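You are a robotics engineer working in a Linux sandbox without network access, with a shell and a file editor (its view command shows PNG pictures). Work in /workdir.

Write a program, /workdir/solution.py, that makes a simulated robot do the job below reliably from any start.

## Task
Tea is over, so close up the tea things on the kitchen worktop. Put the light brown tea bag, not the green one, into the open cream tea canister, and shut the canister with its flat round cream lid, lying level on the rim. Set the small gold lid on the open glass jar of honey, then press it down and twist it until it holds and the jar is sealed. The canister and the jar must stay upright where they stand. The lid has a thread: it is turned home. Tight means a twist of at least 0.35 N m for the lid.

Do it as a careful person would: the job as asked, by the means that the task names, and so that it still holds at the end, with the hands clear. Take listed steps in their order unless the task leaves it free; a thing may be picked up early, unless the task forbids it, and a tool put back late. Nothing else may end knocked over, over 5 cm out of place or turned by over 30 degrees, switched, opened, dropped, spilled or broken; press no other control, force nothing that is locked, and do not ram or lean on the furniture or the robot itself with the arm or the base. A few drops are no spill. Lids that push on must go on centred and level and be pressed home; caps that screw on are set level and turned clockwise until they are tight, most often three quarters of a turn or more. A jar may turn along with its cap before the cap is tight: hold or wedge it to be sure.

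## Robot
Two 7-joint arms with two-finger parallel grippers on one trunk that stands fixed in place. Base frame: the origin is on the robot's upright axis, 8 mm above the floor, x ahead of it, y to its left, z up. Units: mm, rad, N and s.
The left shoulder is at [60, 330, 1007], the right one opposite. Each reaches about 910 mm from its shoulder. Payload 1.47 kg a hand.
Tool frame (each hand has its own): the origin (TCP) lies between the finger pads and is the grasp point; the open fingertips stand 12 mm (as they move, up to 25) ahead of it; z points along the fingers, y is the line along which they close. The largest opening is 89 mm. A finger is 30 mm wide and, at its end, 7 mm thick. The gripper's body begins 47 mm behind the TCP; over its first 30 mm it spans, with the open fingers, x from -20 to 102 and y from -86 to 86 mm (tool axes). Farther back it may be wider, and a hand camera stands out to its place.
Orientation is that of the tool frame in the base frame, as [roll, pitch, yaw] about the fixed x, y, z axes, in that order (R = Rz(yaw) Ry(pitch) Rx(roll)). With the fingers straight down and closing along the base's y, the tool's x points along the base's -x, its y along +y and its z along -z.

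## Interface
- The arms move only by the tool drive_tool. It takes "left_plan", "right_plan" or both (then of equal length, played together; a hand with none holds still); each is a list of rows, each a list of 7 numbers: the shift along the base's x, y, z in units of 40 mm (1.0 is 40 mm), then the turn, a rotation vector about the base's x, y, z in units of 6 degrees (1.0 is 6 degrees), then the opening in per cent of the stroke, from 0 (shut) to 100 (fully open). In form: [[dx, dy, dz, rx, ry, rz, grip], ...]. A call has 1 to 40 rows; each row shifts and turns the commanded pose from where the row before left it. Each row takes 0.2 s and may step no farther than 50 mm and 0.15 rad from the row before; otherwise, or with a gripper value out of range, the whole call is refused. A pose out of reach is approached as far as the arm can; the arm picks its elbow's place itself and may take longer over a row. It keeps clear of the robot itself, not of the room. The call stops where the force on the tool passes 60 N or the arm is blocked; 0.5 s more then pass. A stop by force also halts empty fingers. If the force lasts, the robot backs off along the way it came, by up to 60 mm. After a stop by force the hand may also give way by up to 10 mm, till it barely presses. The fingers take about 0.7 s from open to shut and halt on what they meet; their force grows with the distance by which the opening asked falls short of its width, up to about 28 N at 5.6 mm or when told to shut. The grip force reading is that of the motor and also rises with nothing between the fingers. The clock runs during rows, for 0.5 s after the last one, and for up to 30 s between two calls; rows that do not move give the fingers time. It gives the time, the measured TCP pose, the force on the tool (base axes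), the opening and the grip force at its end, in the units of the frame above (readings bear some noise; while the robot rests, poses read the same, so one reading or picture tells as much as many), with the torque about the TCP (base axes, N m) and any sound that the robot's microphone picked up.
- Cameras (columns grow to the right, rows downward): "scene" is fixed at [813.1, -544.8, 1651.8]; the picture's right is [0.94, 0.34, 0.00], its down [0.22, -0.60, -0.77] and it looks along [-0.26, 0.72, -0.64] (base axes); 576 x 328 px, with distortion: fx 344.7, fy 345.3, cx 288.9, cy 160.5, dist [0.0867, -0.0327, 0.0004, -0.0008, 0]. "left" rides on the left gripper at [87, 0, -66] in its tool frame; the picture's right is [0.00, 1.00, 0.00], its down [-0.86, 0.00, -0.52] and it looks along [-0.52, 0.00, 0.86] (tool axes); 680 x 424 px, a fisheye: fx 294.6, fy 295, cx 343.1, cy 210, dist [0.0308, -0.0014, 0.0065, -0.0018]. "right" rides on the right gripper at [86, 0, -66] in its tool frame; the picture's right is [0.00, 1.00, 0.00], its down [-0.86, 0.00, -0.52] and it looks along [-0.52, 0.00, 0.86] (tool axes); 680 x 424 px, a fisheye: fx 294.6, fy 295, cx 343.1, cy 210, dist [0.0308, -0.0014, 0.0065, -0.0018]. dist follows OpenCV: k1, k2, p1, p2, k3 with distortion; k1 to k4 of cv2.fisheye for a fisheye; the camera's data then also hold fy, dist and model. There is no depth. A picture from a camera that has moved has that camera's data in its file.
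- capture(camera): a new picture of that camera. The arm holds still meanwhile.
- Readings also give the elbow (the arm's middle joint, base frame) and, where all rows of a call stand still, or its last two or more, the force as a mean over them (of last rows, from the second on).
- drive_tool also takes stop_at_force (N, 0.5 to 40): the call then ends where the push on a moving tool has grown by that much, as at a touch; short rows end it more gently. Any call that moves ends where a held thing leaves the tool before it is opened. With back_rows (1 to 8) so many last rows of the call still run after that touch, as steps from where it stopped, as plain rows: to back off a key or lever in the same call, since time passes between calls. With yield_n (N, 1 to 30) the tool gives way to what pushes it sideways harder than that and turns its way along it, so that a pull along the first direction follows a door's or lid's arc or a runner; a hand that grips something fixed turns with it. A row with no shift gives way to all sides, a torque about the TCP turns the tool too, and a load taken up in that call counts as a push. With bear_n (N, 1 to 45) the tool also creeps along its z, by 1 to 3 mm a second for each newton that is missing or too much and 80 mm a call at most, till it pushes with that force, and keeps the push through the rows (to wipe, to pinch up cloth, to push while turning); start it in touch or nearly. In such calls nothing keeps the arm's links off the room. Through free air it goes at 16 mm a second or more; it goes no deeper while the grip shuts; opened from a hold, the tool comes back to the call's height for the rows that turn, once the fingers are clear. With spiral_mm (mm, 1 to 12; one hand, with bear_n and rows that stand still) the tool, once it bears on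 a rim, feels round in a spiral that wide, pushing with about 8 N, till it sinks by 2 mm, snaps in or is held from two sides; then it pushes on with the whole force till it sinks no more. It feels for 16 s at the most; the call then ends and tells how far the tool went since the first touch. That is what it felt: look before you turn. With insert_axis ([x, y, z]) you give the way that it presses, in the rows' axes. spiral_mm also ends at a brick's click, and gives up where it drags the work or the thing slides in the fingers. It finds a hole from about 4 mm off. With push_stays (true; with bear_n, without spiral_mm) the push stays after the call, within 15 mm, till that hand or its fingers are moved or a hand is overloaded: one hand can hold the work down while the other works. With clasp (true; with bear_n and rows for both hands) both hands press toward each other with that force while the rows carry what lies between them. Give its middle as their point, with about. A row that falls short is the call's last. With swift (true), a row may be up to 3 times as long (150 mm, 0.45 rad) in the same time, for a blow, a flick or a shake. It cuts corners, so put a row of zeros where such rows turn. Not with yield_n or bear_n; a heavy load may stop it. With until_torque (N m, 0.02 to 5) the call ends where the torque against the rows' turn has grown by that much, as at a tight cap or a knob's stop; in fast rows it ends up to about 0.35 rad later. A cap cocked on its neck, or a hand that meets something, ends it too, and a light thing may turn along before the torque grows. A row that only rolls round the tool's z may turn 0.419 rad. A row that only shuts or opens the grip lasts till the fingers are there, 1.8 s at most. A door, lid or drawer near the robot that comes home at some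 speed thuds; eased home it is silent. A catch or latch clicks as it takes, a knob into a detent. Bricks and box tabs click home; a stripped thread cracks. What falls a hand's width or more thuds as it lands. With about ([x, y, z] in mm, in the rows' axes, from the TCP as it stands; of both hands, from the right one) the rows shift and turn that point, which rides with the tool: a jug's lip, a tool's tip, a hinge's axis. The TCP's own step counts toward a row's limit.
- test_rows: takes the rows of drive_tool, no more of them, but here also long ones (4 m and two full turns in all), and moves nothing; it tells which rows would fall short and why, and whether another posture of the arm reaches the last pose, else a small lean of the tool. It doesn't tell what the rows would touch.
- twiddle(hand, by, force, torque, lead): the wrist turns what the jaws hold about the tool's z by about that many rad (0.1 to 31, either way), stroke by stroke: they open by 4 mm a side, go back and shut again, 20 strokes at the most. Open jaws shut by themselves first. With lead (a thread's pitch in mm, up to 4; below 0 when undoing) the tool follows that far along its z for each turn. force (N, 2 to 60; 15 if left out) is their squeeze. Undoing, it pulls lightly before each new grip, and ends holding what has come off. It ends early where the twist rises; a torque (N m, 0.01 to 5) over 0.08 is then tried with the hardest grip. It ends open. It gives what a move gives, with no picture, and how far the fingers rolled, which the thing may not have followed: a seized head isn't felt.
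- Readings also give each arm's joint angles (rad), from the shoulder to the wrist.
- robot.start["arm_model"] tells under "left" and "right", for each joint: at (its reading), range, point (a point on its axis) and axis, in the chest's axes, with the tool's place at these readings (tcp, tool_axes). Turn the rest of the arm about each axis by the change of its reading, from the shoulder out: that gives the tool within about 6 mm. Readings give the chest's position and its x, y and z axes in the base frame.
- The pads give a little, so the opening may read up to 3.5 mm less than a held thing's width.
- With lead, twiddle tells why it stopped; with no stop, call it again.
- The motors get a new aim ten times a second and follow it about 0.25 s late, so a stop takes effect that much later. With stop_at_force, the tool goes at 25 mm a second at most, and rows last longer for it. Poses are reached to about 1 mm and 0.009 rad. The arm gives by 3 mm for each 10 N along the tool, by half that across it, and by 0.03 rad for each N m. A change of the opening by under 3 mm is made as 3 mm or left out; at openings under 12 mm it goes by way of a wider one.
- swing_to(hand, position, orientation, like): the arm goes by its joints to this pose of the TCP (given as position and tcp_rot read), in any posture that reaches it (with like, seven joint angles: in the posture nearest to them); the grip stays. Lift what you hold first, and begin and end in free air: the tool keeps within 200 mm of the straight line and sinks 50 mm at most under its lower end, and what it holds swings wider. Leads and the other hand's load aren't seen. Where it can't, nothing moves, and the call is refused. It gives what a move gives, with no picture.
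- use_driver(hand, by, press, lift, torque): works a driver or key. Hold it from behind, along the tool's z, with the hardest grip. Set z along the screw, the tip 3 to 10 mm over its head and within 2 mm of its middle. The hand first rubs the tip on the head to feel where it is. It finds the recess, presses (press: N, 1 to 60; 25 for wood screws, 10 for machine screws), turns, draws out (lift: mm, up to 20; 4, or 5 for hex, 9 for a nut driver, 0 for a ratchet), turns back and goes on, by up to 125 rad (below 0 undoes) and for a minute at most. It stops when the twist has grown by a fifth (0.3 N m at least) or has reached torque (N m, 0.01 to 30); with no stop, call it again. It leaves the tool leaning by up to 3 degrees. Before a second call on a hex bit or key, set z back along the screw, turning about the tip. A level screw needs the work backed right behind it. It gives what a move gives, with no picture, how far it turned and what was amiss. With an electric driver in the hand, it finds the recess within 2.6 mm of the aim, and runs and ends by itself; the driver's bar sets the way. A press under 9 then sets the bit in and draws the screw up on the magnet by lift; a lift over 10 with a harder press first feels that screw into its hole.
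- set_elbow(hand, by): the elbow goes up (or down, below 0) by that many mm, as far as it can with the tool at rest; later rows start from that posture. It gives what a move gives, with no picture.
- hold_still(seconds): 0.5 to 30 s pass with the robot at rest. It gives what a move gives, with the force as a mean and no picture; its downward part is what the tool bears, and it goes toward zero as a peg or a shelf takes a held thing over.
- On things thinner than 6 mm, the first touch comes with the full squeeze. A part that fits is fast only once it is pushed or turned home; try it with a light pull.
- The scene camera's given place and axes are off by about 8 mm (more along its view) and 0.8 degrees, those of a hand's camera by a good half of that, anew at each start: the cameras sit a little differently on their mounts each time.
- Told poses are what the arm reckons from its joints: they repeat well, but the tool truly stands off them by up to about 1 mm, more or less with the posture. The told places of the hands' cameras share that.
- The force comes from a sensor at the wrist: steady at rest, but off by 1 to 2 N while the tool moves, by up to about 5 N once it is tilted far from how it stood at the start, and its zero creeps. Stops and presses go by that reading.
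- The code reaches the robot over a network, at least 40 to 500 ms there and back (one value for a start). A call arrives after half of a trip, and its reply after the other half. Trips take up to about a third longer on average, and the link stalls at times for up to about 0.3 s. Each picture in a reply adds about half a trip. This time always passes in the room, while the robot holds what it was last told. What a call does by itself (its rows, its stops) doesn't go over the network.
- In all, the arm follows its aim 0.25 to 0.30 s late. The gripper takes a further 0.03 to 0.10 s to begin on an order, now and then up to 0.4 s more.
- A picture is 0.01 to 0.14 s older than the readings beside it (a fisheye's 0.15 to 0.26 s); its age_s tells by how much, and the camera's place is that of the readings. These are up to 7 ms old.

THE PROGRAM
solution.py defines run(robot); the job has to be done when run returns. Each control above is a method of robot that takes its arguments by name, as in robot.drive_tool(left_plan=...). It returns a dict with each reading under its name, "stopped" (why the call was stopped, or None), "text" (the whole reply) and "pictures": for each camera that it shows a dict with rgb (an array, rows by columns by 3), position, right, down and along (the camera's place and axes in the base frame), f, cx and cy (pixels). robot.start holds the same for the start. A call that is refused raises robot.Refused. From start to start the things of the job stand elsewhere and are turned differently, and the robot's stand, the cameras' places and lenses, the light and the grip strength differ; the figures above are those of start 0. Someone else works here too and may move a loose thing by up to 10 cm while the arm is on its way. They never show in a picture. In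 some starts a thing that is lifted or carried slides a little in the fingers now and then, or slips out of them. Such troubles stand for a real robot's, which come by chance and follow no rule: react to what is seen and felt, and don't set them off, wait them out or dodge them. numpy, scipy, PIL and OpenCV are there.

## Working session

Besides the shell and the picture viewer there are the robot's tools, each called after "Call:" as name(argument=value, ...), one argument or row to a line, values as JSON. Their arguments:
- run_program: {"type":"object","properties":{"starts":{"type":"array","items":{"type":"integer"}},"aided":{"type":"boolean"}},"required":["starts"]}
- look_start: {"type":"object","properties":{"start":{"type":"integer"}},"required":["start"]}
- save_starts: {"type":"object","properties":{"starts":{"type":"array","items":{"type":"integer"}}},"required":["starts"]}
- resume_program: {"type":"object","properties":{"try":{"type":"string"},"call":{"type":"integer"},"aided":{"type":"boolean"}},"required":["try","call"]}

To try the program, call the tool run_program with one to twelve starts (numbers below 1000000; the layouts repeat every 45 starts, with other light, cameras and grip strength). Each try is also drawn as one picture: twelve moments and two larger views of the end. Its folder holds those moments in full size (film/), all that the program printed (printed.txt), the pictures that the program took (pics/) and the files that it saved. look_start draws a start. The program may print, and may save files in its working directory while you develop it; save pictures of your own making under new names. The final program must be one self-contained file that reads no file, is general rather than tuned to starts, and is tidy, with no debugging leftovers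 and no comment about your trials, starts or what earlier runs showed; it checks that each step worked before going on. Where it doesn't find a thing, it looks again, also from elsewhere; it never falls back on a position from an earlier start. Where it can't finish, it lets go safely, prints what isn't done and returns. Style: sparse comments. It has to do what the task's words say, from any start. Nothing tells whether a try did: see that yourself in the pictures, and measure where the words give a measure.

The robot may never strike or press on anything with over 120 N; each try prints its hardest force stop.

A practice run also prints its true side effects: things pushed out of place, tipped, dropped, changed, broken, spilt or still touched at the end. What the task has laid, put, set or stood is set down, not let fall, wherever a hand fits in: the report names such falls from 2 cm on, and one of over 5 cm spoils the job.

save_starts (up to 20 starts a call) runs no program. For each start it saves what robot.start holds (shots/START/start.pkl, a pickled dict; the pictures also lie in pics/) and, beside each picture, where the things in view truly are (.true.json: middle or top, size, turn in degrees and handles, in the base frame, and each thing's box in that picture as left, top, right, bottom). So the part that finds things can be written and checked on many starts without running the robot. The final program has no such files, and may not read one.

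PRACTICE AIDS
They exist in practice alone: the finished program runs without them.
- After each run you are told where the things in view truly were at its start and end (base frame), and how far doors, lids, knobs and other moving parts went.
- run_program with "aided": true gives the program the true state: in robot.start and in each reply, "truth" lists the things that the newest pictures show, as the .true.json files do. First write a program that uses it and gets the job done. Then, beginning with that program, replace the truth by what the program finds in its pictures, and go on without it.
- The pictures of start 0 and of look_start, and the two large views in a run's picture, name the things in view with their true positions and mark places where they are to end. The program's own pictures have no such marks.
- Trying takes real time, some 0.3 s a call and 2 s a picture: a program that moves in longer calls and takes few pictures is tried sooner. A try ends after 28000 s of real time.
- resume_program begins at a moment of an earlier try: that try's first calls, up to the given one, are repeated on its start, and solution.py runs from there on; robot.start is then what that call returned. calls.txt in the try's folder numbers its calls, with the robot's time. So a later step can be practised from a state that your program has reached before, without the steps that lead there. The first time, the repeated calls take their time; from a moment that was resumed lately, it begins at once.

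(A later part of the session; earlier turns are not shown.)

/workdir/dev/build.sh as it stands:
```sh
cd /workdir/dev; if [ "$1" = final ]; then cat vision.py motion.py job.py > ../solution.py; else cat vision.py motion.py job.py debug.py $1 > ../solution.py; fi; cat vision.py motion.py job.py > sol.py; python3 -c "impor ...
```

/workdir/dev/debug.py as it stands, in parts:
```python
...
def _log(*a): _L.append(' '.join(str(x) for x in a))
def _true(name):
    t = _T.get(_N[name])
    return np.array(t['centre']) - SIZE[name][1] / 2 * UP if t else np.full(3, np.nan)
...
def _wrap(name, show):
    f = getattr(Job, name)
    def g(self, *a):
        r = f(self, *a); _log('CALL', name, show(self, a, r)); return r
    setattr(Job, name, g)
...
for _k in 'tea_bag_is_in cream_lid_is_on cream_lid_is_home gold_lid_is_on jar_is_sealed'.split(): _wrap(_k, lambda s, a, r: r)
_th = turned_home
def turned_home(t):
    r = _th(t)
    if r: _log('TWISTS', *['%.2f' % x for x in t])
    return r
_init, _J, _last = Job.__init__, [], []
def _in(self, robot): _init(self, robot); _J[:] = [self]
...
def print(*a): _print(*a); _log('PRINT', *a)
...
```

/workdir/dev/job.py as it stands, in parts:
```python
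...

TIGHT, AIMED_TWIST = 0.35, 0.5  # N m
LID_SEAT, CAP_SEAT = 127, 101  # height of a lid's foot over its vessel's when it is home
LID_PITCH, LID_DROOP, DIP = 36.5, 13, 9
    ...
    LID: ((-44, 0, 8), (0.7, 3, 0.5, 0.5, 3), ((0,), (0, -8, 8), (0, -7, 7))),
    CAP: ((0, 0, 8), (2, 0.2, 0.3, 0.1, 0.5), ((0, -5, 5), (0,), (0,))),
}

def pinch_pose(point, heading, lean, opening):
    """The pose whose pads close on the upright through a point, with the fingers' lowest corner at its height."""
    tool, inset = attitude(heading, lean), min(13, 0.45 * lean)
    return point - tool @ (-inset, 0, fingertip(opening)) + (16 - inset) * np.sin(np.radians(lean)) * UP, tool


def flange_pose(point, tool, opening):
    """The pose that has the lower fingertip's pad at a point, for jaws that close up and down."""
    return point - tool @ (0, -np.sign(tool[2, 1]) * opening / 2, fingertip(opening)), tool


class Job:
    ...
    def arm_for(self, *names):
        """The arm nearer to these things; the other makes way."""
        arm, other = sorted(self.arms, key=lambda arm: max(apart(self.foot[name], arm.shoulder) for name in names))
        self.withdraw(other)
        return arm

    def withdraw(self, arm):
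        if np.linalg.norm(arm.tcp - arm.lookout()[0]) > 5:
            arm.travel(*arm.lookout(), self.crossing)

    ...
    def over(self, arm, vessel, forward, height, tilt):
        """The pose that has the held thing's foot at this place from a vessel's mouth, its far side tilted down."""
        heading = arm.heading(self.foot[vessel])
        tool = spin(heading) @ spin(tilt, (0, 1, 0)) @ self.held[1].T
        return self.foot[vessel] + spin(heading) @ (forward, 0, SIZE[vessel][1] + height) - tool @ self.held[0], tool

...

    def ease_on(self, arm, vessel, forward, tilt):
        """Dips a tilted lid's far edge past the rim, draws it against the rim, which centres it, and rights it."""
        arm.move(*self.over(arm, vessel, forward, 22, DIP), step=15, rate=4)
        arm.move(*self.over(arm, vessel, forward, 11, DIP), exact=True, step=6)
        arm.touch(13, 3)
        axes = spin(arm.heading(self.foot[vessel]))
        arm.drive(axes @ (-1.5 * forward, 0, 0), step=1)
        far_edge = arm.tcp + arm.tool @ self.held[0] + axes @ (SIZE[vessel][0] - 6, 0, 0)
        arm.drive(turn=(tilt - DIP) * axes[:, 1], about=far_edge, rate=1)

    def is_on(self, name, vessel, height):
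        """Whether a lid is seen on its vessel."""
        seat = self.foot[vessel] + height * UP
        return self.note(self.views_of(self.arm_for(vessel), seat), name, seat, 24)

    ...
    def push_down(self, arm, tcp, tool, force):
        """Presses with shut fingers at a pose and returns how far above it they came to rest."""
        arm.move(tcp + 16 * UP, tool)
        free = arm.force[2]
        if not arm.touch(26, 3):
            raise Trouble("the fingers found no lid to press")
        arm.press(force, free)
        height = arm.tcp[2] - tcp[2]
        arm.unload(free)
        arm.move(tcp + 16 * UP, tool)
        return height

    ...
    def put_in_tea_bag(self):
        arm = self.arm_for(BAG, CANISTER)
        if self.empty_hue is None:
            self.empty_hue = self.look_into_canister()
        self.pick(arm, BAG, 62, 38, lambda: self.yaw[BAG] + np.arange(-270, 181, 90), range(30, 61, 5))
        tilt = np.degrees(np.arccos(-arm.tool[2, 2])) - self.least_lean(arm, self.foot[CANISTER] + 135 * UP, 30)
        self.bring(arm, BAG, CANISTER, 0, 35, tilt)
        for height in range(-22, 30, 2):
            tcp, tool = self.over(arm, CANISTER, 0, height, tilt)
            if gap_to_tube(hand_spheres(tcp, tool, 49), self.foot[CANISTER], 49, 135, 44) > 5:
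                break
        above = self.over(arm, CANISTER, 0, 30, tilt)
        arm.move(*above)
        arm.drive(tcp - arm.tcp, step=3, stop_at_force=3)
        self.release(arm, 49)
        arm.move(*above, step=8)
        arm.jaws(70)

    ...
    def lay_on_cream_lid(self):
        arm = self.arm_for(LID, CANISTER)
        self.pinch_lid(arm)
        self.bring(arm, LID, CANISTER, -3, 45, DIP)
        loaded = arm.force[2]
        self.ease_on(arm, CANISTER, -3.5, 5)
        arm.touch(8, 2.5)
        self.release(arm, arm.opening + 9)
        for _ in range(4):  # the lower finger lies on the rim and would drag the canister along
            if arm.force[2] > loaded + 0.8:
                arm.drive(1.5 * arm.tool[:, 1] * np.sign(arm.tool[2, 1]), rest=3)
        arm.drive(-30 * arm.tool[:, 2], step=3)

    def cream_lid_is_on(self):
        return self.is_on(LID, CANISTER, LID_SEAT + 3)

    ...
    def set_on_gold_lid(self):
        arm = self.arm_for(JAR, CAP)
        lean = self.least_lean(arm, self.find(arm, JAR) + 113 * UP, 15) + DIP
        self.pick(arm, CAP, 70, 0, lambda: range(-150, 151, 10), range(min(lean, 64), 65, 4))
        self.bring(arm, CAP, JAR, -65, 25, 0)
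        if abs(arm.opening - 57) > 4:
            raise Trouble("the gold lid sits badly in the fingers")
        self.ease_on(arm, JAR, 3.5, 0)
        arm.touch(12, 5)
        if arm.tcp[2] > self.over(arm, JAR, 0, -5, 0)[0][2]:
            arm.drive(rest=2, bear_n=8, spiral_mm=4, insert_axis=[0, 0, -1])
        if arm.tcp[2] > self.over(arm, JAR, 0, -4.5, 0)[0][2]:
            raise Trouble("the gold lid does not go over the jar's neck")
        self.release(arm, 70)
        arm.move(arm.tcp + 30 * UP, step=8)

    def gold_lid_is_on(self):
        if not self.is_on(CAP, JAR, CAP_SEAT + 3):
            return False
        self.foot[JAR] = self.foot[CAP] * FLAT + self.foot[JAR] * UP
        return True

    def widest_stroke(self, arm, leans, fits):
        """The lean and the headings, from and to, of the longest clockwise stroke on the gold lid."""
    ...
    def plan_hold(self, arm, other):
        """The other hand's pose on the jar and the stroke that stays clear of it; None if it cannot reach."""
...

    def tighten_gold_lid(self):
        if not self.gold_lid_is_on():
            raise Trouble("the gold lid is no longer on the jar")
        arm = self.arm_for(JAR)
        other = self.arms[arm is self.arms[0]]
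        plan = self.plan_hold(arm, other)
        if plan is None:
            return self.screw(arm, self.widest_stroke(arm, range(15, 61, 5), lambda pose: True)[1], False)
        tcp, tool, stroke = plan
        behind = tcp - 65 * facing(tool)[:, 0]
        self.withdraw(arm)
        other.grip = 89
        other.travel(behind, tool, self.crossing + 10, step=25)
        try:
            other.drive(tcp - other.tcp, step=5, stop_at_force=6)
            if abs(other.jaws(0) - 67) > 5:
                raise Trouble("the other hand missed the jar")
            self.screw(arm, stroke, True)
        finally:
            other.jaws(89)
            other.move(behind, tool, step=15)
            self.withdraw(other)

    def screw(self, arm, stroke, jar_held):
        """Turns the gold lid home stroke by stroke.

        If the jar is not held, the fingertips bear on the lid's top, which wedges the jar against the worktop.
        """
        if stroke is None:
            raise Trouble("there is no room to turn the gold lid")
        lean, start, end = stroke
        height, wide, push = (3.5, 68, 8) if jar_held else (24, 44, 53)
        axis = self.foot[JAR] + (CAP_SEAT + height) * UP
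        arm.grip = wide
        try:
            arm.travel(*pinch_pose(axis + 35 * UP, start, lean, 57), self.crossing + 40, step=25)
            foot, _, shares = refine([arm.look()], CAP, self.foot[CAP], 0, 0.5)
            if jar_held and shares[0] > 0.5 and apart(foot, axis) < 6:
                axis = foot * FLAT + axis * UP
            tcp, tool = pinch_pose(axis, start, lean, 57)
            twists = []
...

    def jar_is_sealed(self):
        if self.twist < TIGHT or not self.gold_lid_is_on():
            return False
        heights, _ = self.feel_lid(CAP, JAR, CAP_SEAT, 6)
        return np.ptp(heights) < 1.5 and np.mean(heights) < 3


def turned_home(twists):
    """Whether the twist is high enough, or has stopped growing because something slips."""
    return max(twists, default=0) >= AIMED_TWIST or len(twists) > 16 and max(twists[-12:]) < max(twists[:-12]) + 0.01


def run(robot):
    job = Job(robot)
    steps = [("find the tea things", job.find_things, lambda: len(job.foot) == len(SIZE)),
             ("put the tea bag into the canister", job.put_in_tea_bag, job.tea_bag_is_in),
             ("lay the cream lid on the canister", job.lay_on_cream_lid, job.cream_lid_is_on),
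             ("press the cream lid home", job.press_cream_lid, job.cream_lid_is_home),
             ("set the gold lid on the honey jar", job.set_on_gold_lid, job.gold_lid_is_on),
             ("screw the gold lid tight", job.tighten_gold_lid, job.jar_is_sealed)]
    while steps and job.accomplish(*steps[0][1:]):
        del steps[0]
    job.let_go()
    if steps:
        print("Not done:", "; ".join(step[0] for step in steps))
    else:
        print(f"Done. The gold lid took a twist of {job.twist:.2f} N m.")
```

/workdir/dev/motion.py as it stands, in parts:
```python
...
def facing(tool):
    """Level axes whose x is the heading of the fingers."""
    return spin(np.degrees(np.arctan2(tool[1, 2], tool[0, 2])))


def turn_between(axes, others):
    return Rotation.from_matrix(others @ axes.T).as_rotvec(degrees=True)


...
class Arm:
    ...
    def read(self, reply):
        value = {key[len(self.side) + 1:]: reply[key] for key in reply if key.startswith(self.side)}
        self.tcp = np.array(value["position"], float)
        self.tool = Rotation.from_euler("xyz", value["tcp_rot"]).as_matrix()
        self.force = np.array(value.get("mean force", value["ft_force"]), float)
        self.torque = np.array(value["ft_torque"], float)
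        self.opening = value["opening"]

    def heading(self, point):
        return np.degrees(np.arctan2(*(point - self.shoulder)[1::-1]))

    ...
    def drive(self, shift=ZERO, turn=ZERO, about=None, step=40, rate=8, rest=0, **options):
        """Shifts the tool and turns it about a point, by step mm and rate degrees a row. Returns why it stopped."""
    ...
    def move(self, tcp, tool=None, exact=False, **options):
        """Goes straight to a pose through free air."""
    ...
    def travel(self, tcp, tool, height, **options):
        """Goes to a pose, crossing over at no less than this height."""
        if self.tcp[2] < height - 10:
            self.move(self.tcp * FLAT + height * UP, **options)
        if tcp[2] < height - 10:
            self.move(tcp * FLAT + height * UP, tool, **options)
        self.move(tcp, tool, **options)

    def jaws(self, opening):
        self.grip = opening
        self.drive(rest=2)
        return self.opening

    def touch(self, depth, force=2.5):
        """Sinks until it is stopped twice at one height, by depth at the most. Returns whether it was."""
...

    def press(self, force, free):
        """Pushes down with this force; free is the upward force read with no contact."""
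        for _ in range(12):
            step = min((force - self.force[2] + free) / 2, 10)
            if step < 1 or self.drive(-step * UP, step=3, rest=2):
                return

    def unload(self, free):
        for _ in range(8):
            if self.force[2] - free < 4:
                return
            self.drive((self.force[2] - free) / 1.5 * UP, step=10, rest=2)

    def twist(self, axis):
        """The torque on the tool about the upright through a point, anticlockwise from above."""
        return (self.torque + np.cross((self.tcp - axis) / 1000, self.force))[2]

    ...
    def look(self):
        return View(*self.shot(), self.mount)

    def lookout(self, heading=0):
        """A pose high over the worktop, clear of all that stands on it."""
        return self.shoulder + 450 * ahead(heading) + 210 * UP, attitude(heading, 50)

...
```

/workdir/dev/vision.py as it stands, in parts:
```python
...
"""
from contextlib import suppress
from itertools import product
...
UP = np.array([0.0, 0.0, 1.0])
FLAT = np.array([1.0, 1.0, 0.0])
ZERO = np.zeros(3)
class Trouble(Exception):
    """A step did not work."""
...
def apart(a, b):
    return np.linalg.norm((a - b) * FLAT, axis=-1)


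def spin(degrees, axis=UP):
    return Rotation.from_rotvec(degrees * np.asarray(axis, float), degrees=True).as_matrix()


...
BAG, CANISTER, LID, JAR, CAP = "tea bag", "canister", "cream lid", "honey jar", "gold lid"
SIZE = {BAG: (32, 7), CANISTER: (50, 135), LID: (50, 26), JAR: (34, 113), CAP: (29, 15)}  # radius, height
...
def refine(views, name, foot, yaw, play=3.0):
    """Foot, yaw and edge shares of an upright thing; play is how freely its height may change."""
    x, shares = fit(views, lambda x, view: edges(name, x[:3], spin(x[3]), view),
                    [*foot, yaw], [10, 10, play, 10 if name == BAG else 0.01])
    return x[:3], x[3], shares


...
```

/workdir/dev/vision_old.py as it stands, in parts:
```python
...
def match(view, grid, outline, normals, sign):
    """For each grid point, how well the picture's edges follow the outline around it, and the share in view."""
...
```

```bash
cd /workdir/dev; python3 - <<'EOF'
j=open('job.py').read()
def cut(j,a,b,new):
    i=j.index(a);k=j.index(b,i);return j[:i]+new+j[k:]
j=cut(j,'    def ease_on(','    def is_on(','''    def ease_on(self, arm, vessel, forward, height, tilt):
        """Dips a tilted lid's far edge past the rim, draws it against the rim, which centres it, and rights it."""
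        arm.move(*self.over(arm, vessel, forward, 22, DIP), step=15, rate=4)
        arm.move(*self.over(arm, vessel, forward, 11, DIP), exact=True, step=6)
        arm.touch(11 - height, 3)
        axes = spin(arm.heading(self.foot[vessel]))
        arm.drive(axes @ (-1.5 * forward, 0, 0), step=1)
        far_edge = arm.tcp + arm.tool @ self.held[0] + axes @ (SIZE[vessel][0] - 6, 0, 0)
        arm.drive(turn=(tilt - DIP) * axes[:, 1], about=far_edge, rate=0.7, stop_at_force=3)

''')
j=cut(j,'        loaded = arm.force[2]\n        self.ease_on','    def cream_lid_is_on','''        self.ease_on(arm, CANISTER, -3.5, 1.5, 3)
        arm.touch(8, 2)
        self.roll_off_rim(arm)

    def roll_off_rim(self, arm):
        """Tips the jaws as they open: the lower finger lies on the rim, and a plain pull would drag the canister."""
        (way, across, _), tool, opening = facing(arm.tool).T, arm.tool, arm.opening
        tip = arm.tcp - flange_pose(ZERO, tool, opening)[0]
        del self.taken_from[arm]
        for share in np.linspace(0, 1, 7)[1:]:
            arm.grip = opening + share * (44 - opening)
            tipped = spin(share * (lean_of(tool) - 35), across) @ tool
            arm.move(*flange_pose(tip - share ** 2 * (3 * way + 2 * UP), tipped, arm.grip), rate=3)
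        arm.drive(-25 * way, step=4)

''')
j=j.replace('np.degrees(np.arccos(-arm.tool[2, 2]))','lean_of(arm.tool)')
j=j.replace('self.ease_on(arm, JAR, 3.5, 0)','self.ease_on(arm, JAR, 3.5, -5, 0)')
j=j.replace('CAP: ((0, 0, 8), (2, 0.2, 0.3, 0.1, 0.5), ((0, -5, 5), (0,), (0,)))','CAP: ((0, 0, 8), (2, 0.2, 0.08, 0.1, 2), ((0, -5, 5), (0,), (0, -7, 7)))')
j=cut(j,'    def tighten_gold_lid(','    def jar_is_sealed','''    def tighten_gold_lid(self):
        arm = self.arm_for(JAR)
        other = self.arms[arm is self.arms[0]]
        plan = self.plan_hold(arm, other)
        if plan is None:
            stroke = self.widest_stroke(arm, range(5, 66, 5), lambda pose: True)[1]
            if stroke is None:
                raise Trouble("there is no room to turn the gold lid")
            if not self.twist:
                self.screw(arm, stroke, RUN_DOWN)
            return self.screw(arm, stroke, BEAR_DOWN)
        tcp, tool, stroke = plan
        behind = tcp - 65 * facing(tool)[:, 0]
        self.withdraw(arm)
        other.grip = 89
        other.travel(behind, tool, self.crossing + 10, step=25)
        try:
            other.drive(tcp - other.tcp, step=5, stop_at_force=6)
            if abs(other.jaws(0) - 67) > 5:
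                raise Trouble("the other hand missed the jar")
            self.screw(arm, stroke, TWO_HANDED)
        finally:
            arm.travel(*arm.lookout(), self.crossing + 40)
            other.jaws(89)
            other.move(behind, tool, step=15)

    def screw(self, arm, stroke, manner):
        """Turns the gold lid stroke by stroke until it takes the twist aimed at, or the twist stops growing."""
        lean, start, end = stroke
        arm.grip, twists = manner.opening, []
        try:
            for turned in np.arange(0, manner.most_turn, start - end):
                if not turned or manner is BEAR_DOWN:
                    axis = self.sight_gold_lid(arm, start, lean) + manner.height * UP
                tcp, tool = pinch_pose(axis, start, lean, 57)
                arm.move(tcp, tool, exact=True, step=8)
                finished = self.make_stroke(arm, axis, min(start - end, manner.most_turn - turned), manner, twists)
                arm.move(arm.tcp * FLAT + tcp * UP, exact=True)
                if finished:
                    return
                arm.drive(turn=turn_between(arm.tool, tool) * UP, about=axis)
        finally:
            self.twist = max([self.twist, *twists])
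            arm.jaws(manner.opening)
            arm.move(arm.tcp + 40 * UP, step=10)

    def sight_gold_lid(self, arm, heading, lean):
        """Hovers over the jar and returns where the gold lid's foot will be when it is home."""
        arm.travel(*pinch_pose(self.foot[JAR] + 145 * UP, heading, lean, 57), self.crossing + 40, step=25)
        foot, _, shares = refine([arm.look()], CAP, self.foot[CAP], 0, 0.5)
        if shares[0] > 0.5 and apart(foot, self.foot[JAR]) < 8:
            self.foot[CAP], self.foot[JAR] = foot, foot * FLAT + self.foot[JAR] * UP
        return self.foot[JAR] + CAP_SEAT * UP

    def make_stroke(self, arm, axis, angle, manner, twists):
        """One clockwise stroke: briskly while the lid runs free, then in small steps whose twists are recorded."""
        tool, free, idle = arm.tool, arm.force, arm.twist(axis)
        if not (arm.touch(16, 4) if manner is BEAR_DOWN else abs(arm.jaws(0) - 57) < 4):
            raise Trouble("the fingers missed the gold lid")
        arm.press(manner.push, free)
        if manner is BEAR_DOWN or arm.drive(ZERO, -angle * UP, axis, rate=3, until_torque=min(manner.twist, 0.2)):
            arm.press(manner.push, arm.tool @ tool.T @ free)
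            for _ in range(int((angle + turn_between(tool, arm.tool)[2]) / 1.5)):
                strain = arm.force - arm.tool @ tool.T @ free - manner.push * UP
                arm.drive((0.4 * strain).clip(-8, 8), -1.5 * UP, axis, rest=2)
                twists.append(arm.twist(axis) - idle)
                if turned_home(twists, manner.twist):
                    break
        arm.unload(free)
        arm.jaws(manner.opening)
        return turned_home(twists, manner.twist)

''')
j=cut(j,'def turned_home(','def run(','''def turned_home(twists, aim):
    """Whether the twist is high enough, or has stopped growing because something slips."""
    earlier = max(twists[:-14], default=0)
    return max(twists, default=0) >= aim or earlier > 0.2 and max(twists) < earlier + 0.01


''')
j=j.replace('''        if self.twist < TIGHT or not self.gold_lid_is_on():''','''        if not self.gold_lid_is_on() or self.twist < TIGHT:''')
j=j.replace('        free = arm.force[2]\n','        free = arm.force\n')
j=j.replace('TIGHT, AIMED_TWIST = 0.35, 0.5  # N m\n','TIGHT = 0.35  # N m\n')
j=j.replace('''

def pinch_pose(''','''
# Ways to turn the gold lid. Where the other hand cannot reach the jar, the lid is run down its thread, and then the
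# fingertips bear on its top, which wedges the jar against the worktop.
Manner = namedtuple("Manner", "height opening push twist most_turn")
TWO_HANDED = Manner(height=3.5, opening=68, push=8, twist=0.5, most_turn=720)
RUN_DOWN = Manner(height=4.5, opening=68, push=12, twist=0.1, most_turn=270)
BEAR_DOWN = Manner(height=26, opening=39, push=54, twist=0.5, most_turn=200)


def pinch_pose(''',1)
open('job.py','w').write(j)
m=open('motion.py').read()
m=m.replace('''def turn_between(''','''def lean_of(tool):
    return np.degrees(np.arccos(-tool[2, 2]))


def turn_between(''')
m=cut(m,'    def press(','    def twist(','''    def press(self, force, free):
        """Pushes straight down with this force; free is the force read with no contact."""
        for _ in range(14):
            strain = self.force - free - force * UP
            if strain[2] > -2 or "limit" in self.drive((strain / 2).clip(-7, 7), step=3, rest=2):
                return

    def unload(self, free):
        for _ in range(10):
            if self.force[2] - free[2] < 6:
                return
            self.drive(((self.force - free) * (0.5, 0.5, 0.7)).clip(-10, 10), step=5, rest=2)

''')
open('motion.py','w').write(m)
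d=open('debug.py').read()
d=d.replace('''def turned_home(t):
    r = _th(t)
    if r: _log('TWISTS', *['%.2f' % x for x in t])
    return r
''','''_wrap('make_stroke', lambda s, a, r: f'{r} push {a[3].push} ' + ' '.join('%.0f' % (100 * x) for x in a[4]))
_wrap('sight_gold_lid', lambda s, a, r: r - _true(JAR))
''').replace('_th = turned_home\n','')
open('debug.py','w').write(d)
EOF
sh build.sh; python3 -c "
import sys;sys.path.insert(0,'/workdir');import solution"
cat > summ.py <<'EOF'
import sys,re,glob,numpy as np
# one line per event for every start of a run
for r in sorted(glob.glob(f'/workdir/runs/{sys.argv[1]}_start*'),key=lambda s:int(s.split('start')[1])):
    L=open(r+'/log.txt').read().split('\n');out=[];first={};cur={};prev={}
    def P(n): return np.array(eval(cur[n].split('/')[0]))
    def A(n,k=1): return float(cur[n].split('/')[k])
    f=lambda v:'('+','.join('%.0f'%x for x in v)+')'
    for i,l in enumerate(L):
        try:
            if l.startswith('SHOT'):
                cur=dict(re.findall(r'([a-z][a-z ]+):(\[[^]]*\]/\S+)',l))
                for n in cur: first.setdefault(n,(P(n),A(n)))
            elif l.startswith('CALL look_into') and 'False' not in l: out.append('hue '+l.split()[-1])
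            elif l.startswith('CALL cream_lid_is_on'): out.append('lid '+l.split()[-1][0]);out[-1]+=f" rel{f(P('cream lid')-P('canister'))}t{A('cream lid',2):.0f} can{f((P('canister')-first['canister'][0])[:2])}"
            elif l.startswith('CALL gold_lid_is_on'): out.append('cap '+l.split()[-1][0]);out[-1]+=f" rel{f(P('gold lid')-P('honey jar'))}t{A('gold lid',2):.0f} y{(A('gold lid')-A('honey jar'))%360:.0f} jar{f((P('honey jar')-first['honey jar'][0])[:2])}{(A('honey jar')-first['honey jar'][1]+180)%360-180:.0f}"
            elif l.startswith('CALL feel'): out.append(re.sub(r'\s+',' ',l[14:]))
            elif l.startswith('CALL plan'): out.append('plan '+re.sub(r'array|\s','',l[15:]))
            elif l.startswith('CALL make_stroke'):
                w=l.split();s='s'+w[4]+(':'+' '.join(w[5:][-(int(sys.argv[2]) if len(sys.argv)>2 else 8):]) if w[5:] else '');out.append(s)
            elif l.startswith('PRINT'): out.append(f'[{i}]'+l[6:70])
            elif re.match(r'(STILL|NOTE) .* False',l): out.append(f'[{i}]'+l[0]+'!'+l.split(' False')[0].split()[-1])
            elif l.startswith('HELD'):
                e=np.array(l.split('err')[1].strip(' []').split(),float);s=float(l.split('share')[1].split()[0]);t=l.split('tilt')[1].split()[:2]
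                if np.abs(e).max()>2.2 or s<.6 or abs(abs(float(t[0]))-float(t[1]))>2: out.append(f'[{i}]H {l[5:13]} s{s} t{t[0]}/{t[1]} e{f(e)}')
        except (KeyError,ValueError): pass
    try: out.append(f"END lid{f(P('cream lid')-P('canister'))}t{A('cream lid',2):.0f} can{f((P('canister')-first['canister'][0])[:2])}")
    except KeyError: pass
    print(r.split('start')[1]+':',' | '.join(out).replace('s8 | ','s').replace('s12 | ','r'))
EOF
```

```text
Traceback (most recent call last):
  File "<string>", line 1, in <module>
    import sol
  File "/workdir/dev/sol.py", line 484, in <module>
    Manner = namedtuple("Manner", "height opening push twist most_turn")
             ^^^^^^^^^^
NameError: name 'namedtuple' is not defined
Traceback (most recent call last):
  File "<string>", line 2, in <module>
    import sys;sys.path.insert(0,'/workdir');import solution
                                             ^^^^^^^^^^^^^^^
  File "/workdir/solution.py", line 484, in <module>
    Manner = namedtuple("Manner", "height opening push twist most_turn")
             ^^^^^^^^^^
NameError: name 'namedtuple' is not defined
```

Call:
run_program(
  starts=[2,6,1,31,21,7],
  aided=true,
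)

```text
start 2: the program crashed; ended at 0 s after 0 calls; force stops 0; side effects: none; picture: runs/023_start2/film.png
truly, at the start (base frame, mm): breakfast tea bag middle [670.0, 242.0, 921.0], turned 3.0 degrees; tea canister middle [799.0, 268.0, 985.0], turned 3.0 degrees; tea canister lid middle [692.0, 393.0, 931.0], turned 3.0 degrees; clover honey jar middle [697.0, 23.0, 974.0], turned -70.0 degrees
truly, at the end (base frame, mm): breakfast tea bag middle [670.0, 242.0, 921.0], turned 3.0 degrees; tea canister middle [799.0, 268.0, 985.0], turned 3.0 degrees; tea canister lid middle [692.0, 393.0, 931.0], turned 3.0 degrees; clover honey jar middle [697.0, 23.0, 974.0], turned -70.0 degrees
Traceback (most recent call last):
  File "solution.py", line 484, in <module>
    Manner = namedtuple("Manner", "height opening push twist most_turn")
             ^^^^^^^^^^
NameError: name 'namedtuple' is not defined

start 6: the program crashed; ended at 0 s after 0 calls; force stops 0; side effects: none; picture: runs/023_start6/film.png
truly, at the start (base frame, mm): breakfast tea bag middle [644.0, 131.0, 928.0], turned 4.0 degrees; tea canister middle [772.0, 160.0, 992.0], turned 4.0 degrees; tea canister lid middle [663.0, 283.0, 937.0], turned 4.0 degrees; clover honey jar middle [660.0, -177.0, 981.0], turned -32.0 degrees
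truly, at the end (base frame, mm): breakfast tea bag middle [644.0, 131.0, 928.0], turned 4.0 degrees; tea canister middle [772.0, 160.0, 992.0], turned 4.0 degrees; tea canister lid middle [663.0, 283.0, 937.0], turned 4.0 degrees; clover honey jar middle [660.0, -177.0, 981.0], turned -32.0 degrees
Traceback (most recent call last):
  File "solution.py", line 484, in <module>
    Manner = namedtuple("Manner", "height opening push twist most_turn")
             ^^^^^^^^^^
NameError: name 'namedtuple' is not defined

start 1: the program crashed; ended at 0 s after 0 calls; force stops 0; side effects: none; picture: runs/023_start1/film.png
truly, at the start (base frame, mm): breakfast tea bag middle [616.0, -384.0, 914.0], turned -50.0 degrees; tea canister middle [715.0, -470.0, 978.0], turned -50.0 degrees; tea canister lid middle [750.0, -310.0, 924.0], turned -50.0 degrees; clover honey jar middle [504.0, -610.0, 967.0], turned 161.0 degrees; lid middle [327.0, -692.0, 918.0], turned -50.0 degrees; large glass board middle [348.0, -687.0, 908.0], turned -50.0 degrees
truly, at the end (base frame, mm): breakfast tea bag middle [616.0, -384.0, 914.0], turned -50.0 degrees; tea canister middle [715.0, -470.0, 978.0], turned -50.0 degrees; tea canister lid middle [750.0, -310.0, 924.0], turned -50.0 degrees; clover honey jar middle [504.0, -610.0, 967.0], turned 161.0 degrees; lid middle [327.0, -692.0, 918.0], turned -50.0 degrees; large glass board middle [348.0, -687.0, 908.0], turned -50.0 degrees
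Traceback (most recent call last):
  File "solution.py", line 484, in <module>
    Manner = namedtuple("Manner", "height opening push twist most_turn")
             ^^^^^^^^^^
NameError: name 'namedtuple' is not defined

start 31: the program crashed; ended at 0 s after 0 calls; force stops 0; side effects: none; picture: runs/023_start31/film.png
truly, at the start (base frame, mm): breakfast tea bag middle [722.0, 198.0, 917.0], turned 6.0 degrees; tea canister middle [849.0, 231.0, 981.0], turned 6.0 degrees; tea canister lid middle [737.0, 351.0, 927.0], turned 6.0 degrees; clover honey jar middle [897.0, -97.0, 970.0], turned -105.0 degrees
truly, at the end (base frame, mm): breakfast tea bag middle [722.0, 198.0, 917.0], turned 6.0 degrees; tea canister middle [849.0, 231.0, 981.0], turned 6.0 degrees; tea canister lid middle [737.0, 351.0, 927.0], turned 6.0 degrees; clover honey jar middle [897.0, -97.0, 970.0], turned -105.0 degrees
Traceback (most recent call last):
  File "solution.py", line 484, in <module>
    Manner = namedtuple("Manner", "height opening push twist most_turn")
             ^^^^^^^^^^
NameError: name 'namedtuple' is not defined

start 21: the program crashed; ended at 0 s after 0 calls; force stops 0; side effects: none; picture: runs/023_start21/film.png
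truly, at the start (base frame, mm): breakfast tea bag middle [569.0, 130.0, 922.0], turned 124.0 degrees; tea canister middle [741.0, 160.0, 986.0], turned 6.0 degrees; tea canister lid middle [627.0, 278.0, 932.0], turned 6.0 degrees; clover honey jar middle [795.0, -92.0, 975.0], turned -79.0 degrees
truly, at the end (base frame, mm): breakfast tea bag middle [569.0, 130.0, 922.0], turned 124.0 degrees; tea canister middle [741.0, 160.0, 986.0], turned 6.0 degrees; tea canister lid middle [627.0, 278.0, 932.0], turned 6.0 degrees; clover honey jar middle [795.0, -92.0, 975.0], turned -79.0 degrees
Traceback (most recent call last):
  File "solution.py", line 484, in <module>
    Manner = namedtuple("Manner", "height opening push twist most_turn")
             ^^^^^^^^^^
NameError: name 'namedtuple' is not defined

start 7: the program crashed; ended at 0 s after 0 calls; force stops 0; side effects: none; picture: runs/023_start7/film.png
truly, at the start (base frame, mm): breakfast tea bag middle [676.0, 275.0, 925.0], turned 4.0 degrees; tea canister middle [804.0, 304.0, 989.0], turned 4.0 degrees; tea canister lid middle [695.0, 427.0, 934.0], turned 4.0 degrees; clover honey jar middle [677.0, 48.0, 978.0], turned -59.0 degrees
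truly, at the end (base frame, mm): breakfast tea bag middle [676.0, 275.0, 925.0], turned 4.0 degrees; tea canister middle [804.0, 304.0, 989.0], turned 4.0 degrees; tea canister lid middle [695.0, 427.0, 934.0], turned 4.0 degrees; clover honey jar middle [677.0, 48.0, 978.0], turned -59.0 degrees
Traceback (most recent call last):
  File "solution.py", line 484, in <module>
    Manner = namedtuple("Manner", "height opening push twist most_turn")
             ^^^^^^^^^^
NameError: name 'namedtuple' is not defined
```

```bash
cd /workdir; python3 dev/summ.py 023 30
```

```text
Traceback (most recent call last):
  File "/workdir/dev/summ.py", line 4, in <module>
    L=open(r+'/log.txt').read().split('\n');out=[];first={};cur={};prev={}
      ~~~~^^^^^^^^^^^^^^
FileNotFoundError: [Errno 2] No such file or directory: '/workdir/runs/023_start1/log.txt'
```

```bash
cd /workdir/dev; sed -i 's/^from contextlib import suppress/from collections import namedtuple\nfrom contextlib import suppress/' vision.py; echo 'cd /workdir; python3 -c "import solution" && echo built; python3 -m pyflakes dev/sol.py 2>/dev/null' >> build.sh; sh build.sh
```

```text
built
```

Call:
run_program(
  starts=[2,6,1,31,21,7],
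  aided=true,
)

```text
start 2: the program ran to its end; ended at 591 s after 328 calls; force stops 0; side effects: none; picture: runs/024_start2/film.png
truly, at the start (base frame, mm): breakfast tea bag middle [670.0, 242.0, 921.0], turned 3.0 degrees; tea canister middle [799.0, 268.0, 985.0], turned 3.0 degrees; tea canister lid middle [692.0, 393.0, 931.0], turned 3.0 degrees; clover honey jar middle [697.0, 23.0, 974.0], turned -70.0 degrees
truly, at the end (base frame, mm): tea canister middle [807.0, 269.0, 985.0], turned 2.0 degrees; tea canister lid middle [807.0, 269.0, 1058.0], turned -9.0 degrees; clover honey jar middle [693.0, 23.0, 974.0], turned -69.0 degrees
truly, parts that move: kettle lid turns from 0 (shut) to 82 (open) degrees: -0 at the start, -0 to -0 on the way, -0 at the end; cutlery unit right drawer slides from 0 (shut) to 417 (open) mm: 0 at the start, 0 to 0 on the way, 0 at the end; cutlery unit left drawer slides from 0 (shut) to 417 (open) mm: 0 at the start, 0 to 0 on the way, 0 at the end
Trouble: cannot find the honey jar
Trouble: cannot find the honey jar
Trouble: cannot find the honey jar
Not done: set the gold lid on the honey jar; screw the gold lid tight

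start 6: the program ran to its end; ended at 653 s after 393 calls; force stops 0; side effects: none; picture: runs/024_start6/film.png
truly, at the start (base frame, mm): breakfast tea bag middle [644.0, 131.0, 928.0], turned 4.0 degrees; tea canister middle [772.0, 160.0, 992.0], turned 4.0 degrees; tea canister lid middle [663.0, 283.0, 937.0], turned 4.0 degrees; clover honey jar middle [660.0, -177.0, 981.0], turned -32.0 degrees
truly, at the end (base frame, mm): tea canister middle [783.0, 159.0, 992.0], turned 4.0 degrees; tea canister lid middle [784.0, 159.0, 1064.0], turned -175.0 degrees; clover honey jar middle [658.0, -179.0, 981.0], turned -38.0 degrees; lid middle [658.0, -179.0, 1033.0], turned 103.0 degrees
truly, parts that move: kettle lid turns from 0 (shut) to 82 (open) degrees: -0 at the start, -0 to -0 on the way, -0 at the end; cutlery unit right drawer slides from 0 (shut) to 417 (open) mm: 0 at the start, 0 to 0 on the way, 0 at the end; cutlery unit left drawer slides from 0 (shut) to 417 (open) mm: 0 at the start, 0 to 0 on the way, 0 at the end
Trouble: the cream lid slipped out of the fingers
Done. The gold lid took a twist of 0.65 N m.

start 1: the program ran to its end; ended at 725 s after 440 calls; force stops 0; side effects: none; picture: runs/024_start1/film.png
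truly, at the start (base frame, mm): breakfast tea bag middle [616.0, -384.0, 914.0], turned -50.0 degrees; tea canister middle [715.0, -470.0, 978.0], turned -50.0 degrees; tea canister lid middle [750.0, -310.0, 924.0], turned -50.0 degrees; clover honey jar middle [504.0, -610.0, 967.0], turned 161.0 degrees; lid middle [327.0, -692.0, 918.0], turned -50.0 degrees; large glass board middle [348.0, -687.0, 908.0], turned -50.0 degrees
truly, at the end (base frame, mm): breakfast tea bag middle [716.0, -465.0, 918.0], turned -12.0 degrees; tea canister middle [716.0, -466.0, 978.0], turned -50.0 degrees; tea canister lid middle [716.0, -466.0, 1051.0], turned -65.0 degrees; clover honey jar middle [500.0, -624.0, 967.0], turned 28.0 degrees; lid middle [500.0, -624.0, 1020.0], turned -76.0 degrees
truly, parts that move: front right ring knob turns from 0 (shut) to 165 (open) degrees: 0 at the start, 0 to 0 on the way, 0 at the end; back right ring knob turns from 0 (shut) to 165 (open) degrees: 0 at the start, 0 to 0 on the way, 0 at the end; top oven dial turns from 0 (shut) to 200 (open) degrees: 0 at the start, 0 to 0 on the way, 0 at the end; kettle lid turns from 0 (shut) to 82 (open) degrees: -0 at the start, -0 to -0 on the way, -0 at the end; cutlery unit right drawer slides from 0 (shut) to 417 (open) mm: 0 at the start, 0 to 0 on the way, 0 at the end
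Done. The gold lid took a twist of 0.36 N m.

start 31: the program ran to its end; ended at 1260 s after 837 calls; force stops 0; side effects: none; picture: runs/024_start31/film.png
truly, at the start (base frame, mm): breakfast tea bag middle [722.0, 198.0, 917.0], turned 6.0 degrees; tea canister middle [849.0, 231.0, 981.0], turned 6.0 degrees; tea canister lid middle [737.0, 351.0, 927.0], turned 6.0 degrees; clover honey jar middle [897.0, -97.0, 970.0], turned -105.0 degrees
truly, at the end (base frame, mm): tea canister middle [852.0, 229.0, 981.0], turned 6.0 degrees; tea canister lid middle [853.0, 229.0, 1054.0], turned -3.0 degrees; clover honey jar middle [956.0, -109.0, 970.0], turned 146.0 degrees
truly, parts that move: kettle lid turns from 0 (shut) to 82 (open) degrees: -0 at the start, -0 to -0 on the way, -0 at the end; cutlery unit right drawer slides from 0 (shut) to 417 (open) mm: 0 at the start, 0 to 0 on the way, 0 at the end
Trouble: the right arm does not reach
Trouble: the fingers missed the gold lid
Trouble: there is no room to turn the gold lid
Trouble: there is no room to turn the gold lid
Not done: screw the gold lid tight

start 21: the program ran to its end; ended at 688 s after 436 calls; force stops 0; side effects: none; picture: runs/024_start21/film.png
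truly, at the start (base frame, mm): breakfast tea bag middle [569.0, 130.0, 922.0], turned 124.0 degrees; tea canister middle [741.0, 160.0, 986.0], turned 6.0 degrees; tea canister lid middle [627.0, 278.0, 932.0], turned 6.0 degrees; clover honey jar middle [795.0, -92.0, 975.0], turned -79.0 degrees
truly, at the end (base frame, mm): tea canister middle [744.0, 160.0, 986.0], turned 7.0 degrees; tea canister lid middle [745.0, 160.0, 1059.0], turned -2.0 degrees; clover honey jar middle [789.0, -95.0, 975.0], turned -79.0 degrees
truly, parts that move: kettle lid turns from 0 (shut) to 82 (open) degrees: -0 at the start, -0 to -0 on the way, -0 at the end; cutlery unit right drawer slides from 0 (shut) to 417 (open) mm: 0 at the start, 0 to 0 on the way, 0 at the end
Trouble: the gold lid does not go over the jar's neck
Done. The gold lid took a twist of 0.53 N m.

start 7: the program ran to its end; ended at 670 s after 454 calls; force stops 0; side effects: none; picture: runs/024_start7/film.png
truly, at the start (base frame, mm): breakfast tea bag middle [676.0, 275.0, 925.0], turned 4.0 degrees; tea canister middle [804.0, 304.0, 989.0], turned 4.0 degrees; tea canister lid middle [695.0, 427.0, 934.0], turned 4.0 degrees; clover honey jar middle [677.0, 48.0, 978.0], turned -59.0 degrees
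truly, at the end (base frame, mm): tea canister middle [807.0, 304.0, 989.0], turned 4.0 degrees; tea canister lid middle [807.0, 304.0, 1061.0], turned -7.0 degrees; clover honey jar middle [678.0, 46.0, 978.0], turned -65.0 degrees
truly, parts that move: kettle lid turns from 0 (shut) to 82 (open) degrees: -0 at the start, -0 to -0 on the way, -0 at the end; cutlery unit right drawer slides from 0 (shut) to 417 (open) mm: 0 at the start, 0 to 0 on the way, 0 at the end; cutlery unit left drawer slides from 0 (shut) to 417 (open) mm: 0 at the start, 0 to 0 on the way, 0 at the end
Trouble: cannot get at the gold lid
Trouble: cannot get at the gold lid
Done. The gold lid took a twist of 0.54 N m.
```

```bash
cd /workdir; python3 dev/summ.py 024 30
```

```text
1: [16]N!lid | [20]N!lid | [24]N!lid | [28]N!lid | [32]N!lid | hue 0.107 | [91]S!lid | lid T rel(1,0,77)t3 can(1,-1) | [0.8 1. 1. ] | [213]H gold lid s0.77 t-0.3/6 e(2,0,-9) | cap T rel(0,0,56)t0 y166 jar(0,0)-1 | plan None | rrrrs54:9 8 10 7 7 8 27 27 30 25 27 28 32 31 26 29 29 27 29 27 26 29 28 29 27 25 29 | cap T rel(0,0,53)t0 y255 jar(-2,-2)-42 | plan None | s54:27 25 24 27 26 24 28 30 29 29 28 27 26 31 28 27 29 23 31 28 29 30 | cap T rel(0,0,53)t0 y256 jar(-1,-9)-75 | plan None | s54:29 32 30 25 30 27 28 26 28 25 32 26 35 25 32 36 28 27 31 34 28 30 27 29 27 31 26 29 27 26 | cap T rel(0,0,53)t0 y256 jar(-4,-14)-133 | [-0.1 -0.1 -0.1] | [500]Done. The gold lid took a twist of 0.36 N m. | END lid(0,0,73)t0 can(1,4)
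2: hue 0.163 | lid T rel(2,-1,76)t5 can(4,0) | [-0.1 -0.2 -0.5] | [225]N!lid | cap F rel(0,0,56)t0 y91 jar(-4,0)1 | [232]N!jar | [237]N!jar | [241]N!jar | [245]N!jar | [249]N!jar | [253]N!jar | [257]N!jar | [261]N!jar | [265]N!jar | [269]N!jar | [273]N!jar | [277]Trouble: cannot find the honey jar | [282]N!lid | cap F rel(0,0,56)t0 y91 jar(-4,0)1 | [289]N!jar | [294]N!jar | [298]N!jar | [302]N!jar | [306]N!jar | [310]N!jar | [314]N!jar | [318]N!jar | [322]N!jar | [326]N!jar | [330]N!jar | [334]Trouble: cannot find the honey jar | [339]N!lid | cap F rel(0,0,56)t0 y91 jar(-4,0)1 | [346]N!jar | [351]N!jar | [355]N!jar | [359]N!jar | [363]N!jar | [367]N!jar | [371]N!jar | [375]N!jar | [379]N!jar | [383]N!jar | [387]N!jar | [391]Trouble: cannot find the honey jar | [396]N!lid | cap F rel(0,0,56)t0 y91 jar(-4,0)1 | [399]Not done: set the gold lid on the honey jar; screw the gold lid  | END lid(0,0,73)t0 can(8,1)
6: hue 0.192 | [82]Trouble: the cream lid slipped out of the fingers | [88]N!lid | lid F rel(-112,148,-55)t0 can(1,0) | [98]S!lid | lid T rel(-5,1,78)t10 can(9,-2) | [8.3 3.4 3.1] | lid T rel(0,-1,76)t4 can(11,-1) | [0.4 0.4 0.5] | cap T rel(0,0,55)t0 y51 jar(-2,0)-3 | plan (([-8.6,5.1,46.]),([15.,-5.8,-55.8]),'right') | ssssss8:36 65 | cap T rel(0,0,52)t0 y141 jar(-2,-2)-6 | [0.1 0.2 0.3] | [446]Done. The gold lid took a twist of 0.65 N m. | END lid(1,0,72)t0 can(11,-1)
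7: [35]S!bag | hue 0.122 | [87]S!lid | lid T rel(1,-1,77)t5 can(3,1) | [0.7 0.6 0.5] | [216]S!lid | [230]S!lid | [247]S!lid | [263]S!lid | [264]Trouble: cannot get at the gold lid | [271]N!lid | cap F rel(78,-188,-49)t0 y63 jar(0,0)0 | [293]S!lid | [310]S!lid | [325]S!lid | [339]S!lid | [340]Trouble: cannot get at the gold lid | [347]N!lid | cap F rel(78,-188,-49)t0 y63 jar(0,0)0 | cap T rel(0,0,55)t0 y76 jar(-1,-2)-1 | plan (([-3.2,-9.5,66.]),([65.,-44.7,-99.7]),'left') | sssss8:24 22 27 27 30 29 28 38 45 | s8:24 22 27 27 30 29 28 38 45 28 54 | cap T rel(0,0,52)t0 y166 jar(1,-3)-6 | [-0.6 -0.6 -0.4] | [533]Done. The gold lid took a twist of 0.54 N m. | END lid(0,0,72)t0 can(3,0)
21: hue 0.188 | lid T rel(2,0,77)t4 can(1,-2) | [ 0.1 0.2 -0.1] | [194]H gold lid s0.97 t8.6/0 e(1,1,-1) | [210]Trouble: the gold lid does not go over the jar's neck | [229]N!lid | cap F rel(-80,-192,-49)t0 y82 jar(-3,-2)-1 | [258]H gold lid s0.98 t-5.4/0 e(1,0,-1) | cap T rel(0,0,56)t0 y99 jar(-6,-3)-1 | plan (([-6.4,7.7,66.]),([75.,78.,58.]),'right') | ssssssssssssss8:53 | cap T rel(0,0,53)t0 y189 jar(-5,-2)0 | [0.3 0.2 0.2] | [495]Done. The gold lid took a twist of 0.53 N m. | END lid(1,0,73)t0 can(3,0)
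31: [37]S!bag | hue 0.176 | lid T rel(2,-1,77)t4 can(2,-1) | [0.6 0.9 0.8] | [211]S!lid | [237]H gold lid s0.93 t3.3/0 e(0,0,0) | cap T rel(0,0,56)t0 y116 jar(-1,-1)0 | plan None | rrs12:-7 -8 -12 -12 -7 -13 -16 -9 -4 -17 -22 -20 -19 -19 -28 -24 -18 -23 -23 -25 -29 -24 -28 -26 -31 | s12:-28 -24 -18 -23 -23 -25 -29 -24 -28 -26 -31 -8 -11 -13 -14 -16 -9 -19 -10 -25 -18 -20 -25 -25 -17 -25 -26 -27 -21 -34 | s12:-28 -24 -18 -23 -23 -25 -29 -24 -28 -26 -31 -8 -11 -13 -14 -16 -9 -19 -10 -25 -18 -20 -25 -25 -17 -25 -26 -27 -21 -34 | s12:-24 -18 -23 -23 -25 -29 -24 -28 -26 -31 -8 -11 -13 -14 -16 -9 -19 -10 -25 -18 -20 -25 -25 -17 -25 -26 -27 -21 -34 -7 | s54:11 4 8 14 23 15 2 5 14 6 3 5 -5 -6 -2 -5 -4 -3 2 | [467]Trouble: the right arm does not reach | cap T rel(0,0,53)t0 y224 jar(13,3)-28 | plan None | s54:18 13 12 10 5 11 9 10 -4 -2 3 -5 -9 | s54:18 13 12 10 5 11 9 10 -4 -2 3 -5 -9 14 13 18 6 8 8 6 9 -1 -1 3 2 7 | s54:-4 -2 3 -5 -9 14 13 18 6 8 8 6 9 -1 -1 3 2 7 12 5 7 -0 4 8 6 7 -4 -8 1 -0 | s54:9 -1 -1 3 2 7 12 5 7 -0 4 8 6 7 -4 -8 1 -0 8 12 2 5 1 3 0 -13 -6 -14 -17 -22 | s54:6 7 -4 -8 1 -0 8 12 2 5 1 3 0 -13 -6 -14 -17 -22 12 11 15 2 -3 -6 5 8 -6 -7 -11 -9 | s54:-13 -6 -14 -17 -22 12 11 15 2 -3 -6 5 8 -6 -7 -11 -9 9 10 8 5 5 8 3 -2 -4 -1 -6 -7 -12 | s54:8 -6 -7 -11 -9 9 10 8 5 5 8 3 -2 -4 -1 -6 -7 -12 6 6 5 -7 -2 -9 -3 2 -6 -7 -13 -16 | [884]Trouble: the fingers missed the gold lid | cap T rel(0,0,53)t0 y218 jar(59,-12)-109 | plan None | [895]Trouble: there is no room to turn the gold lid | cap T rel(0,0,53)t0 y218 jar(59,-12)-109 | plan None | [906]Trouble: there is no room to turn the gold lid | cap T rel(0,0,53)t0 y218 jar(59,-12)-109 | [916]Not done: screw the gold lid tight | END lid(1,0,73)t0 can(3,-2)
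```

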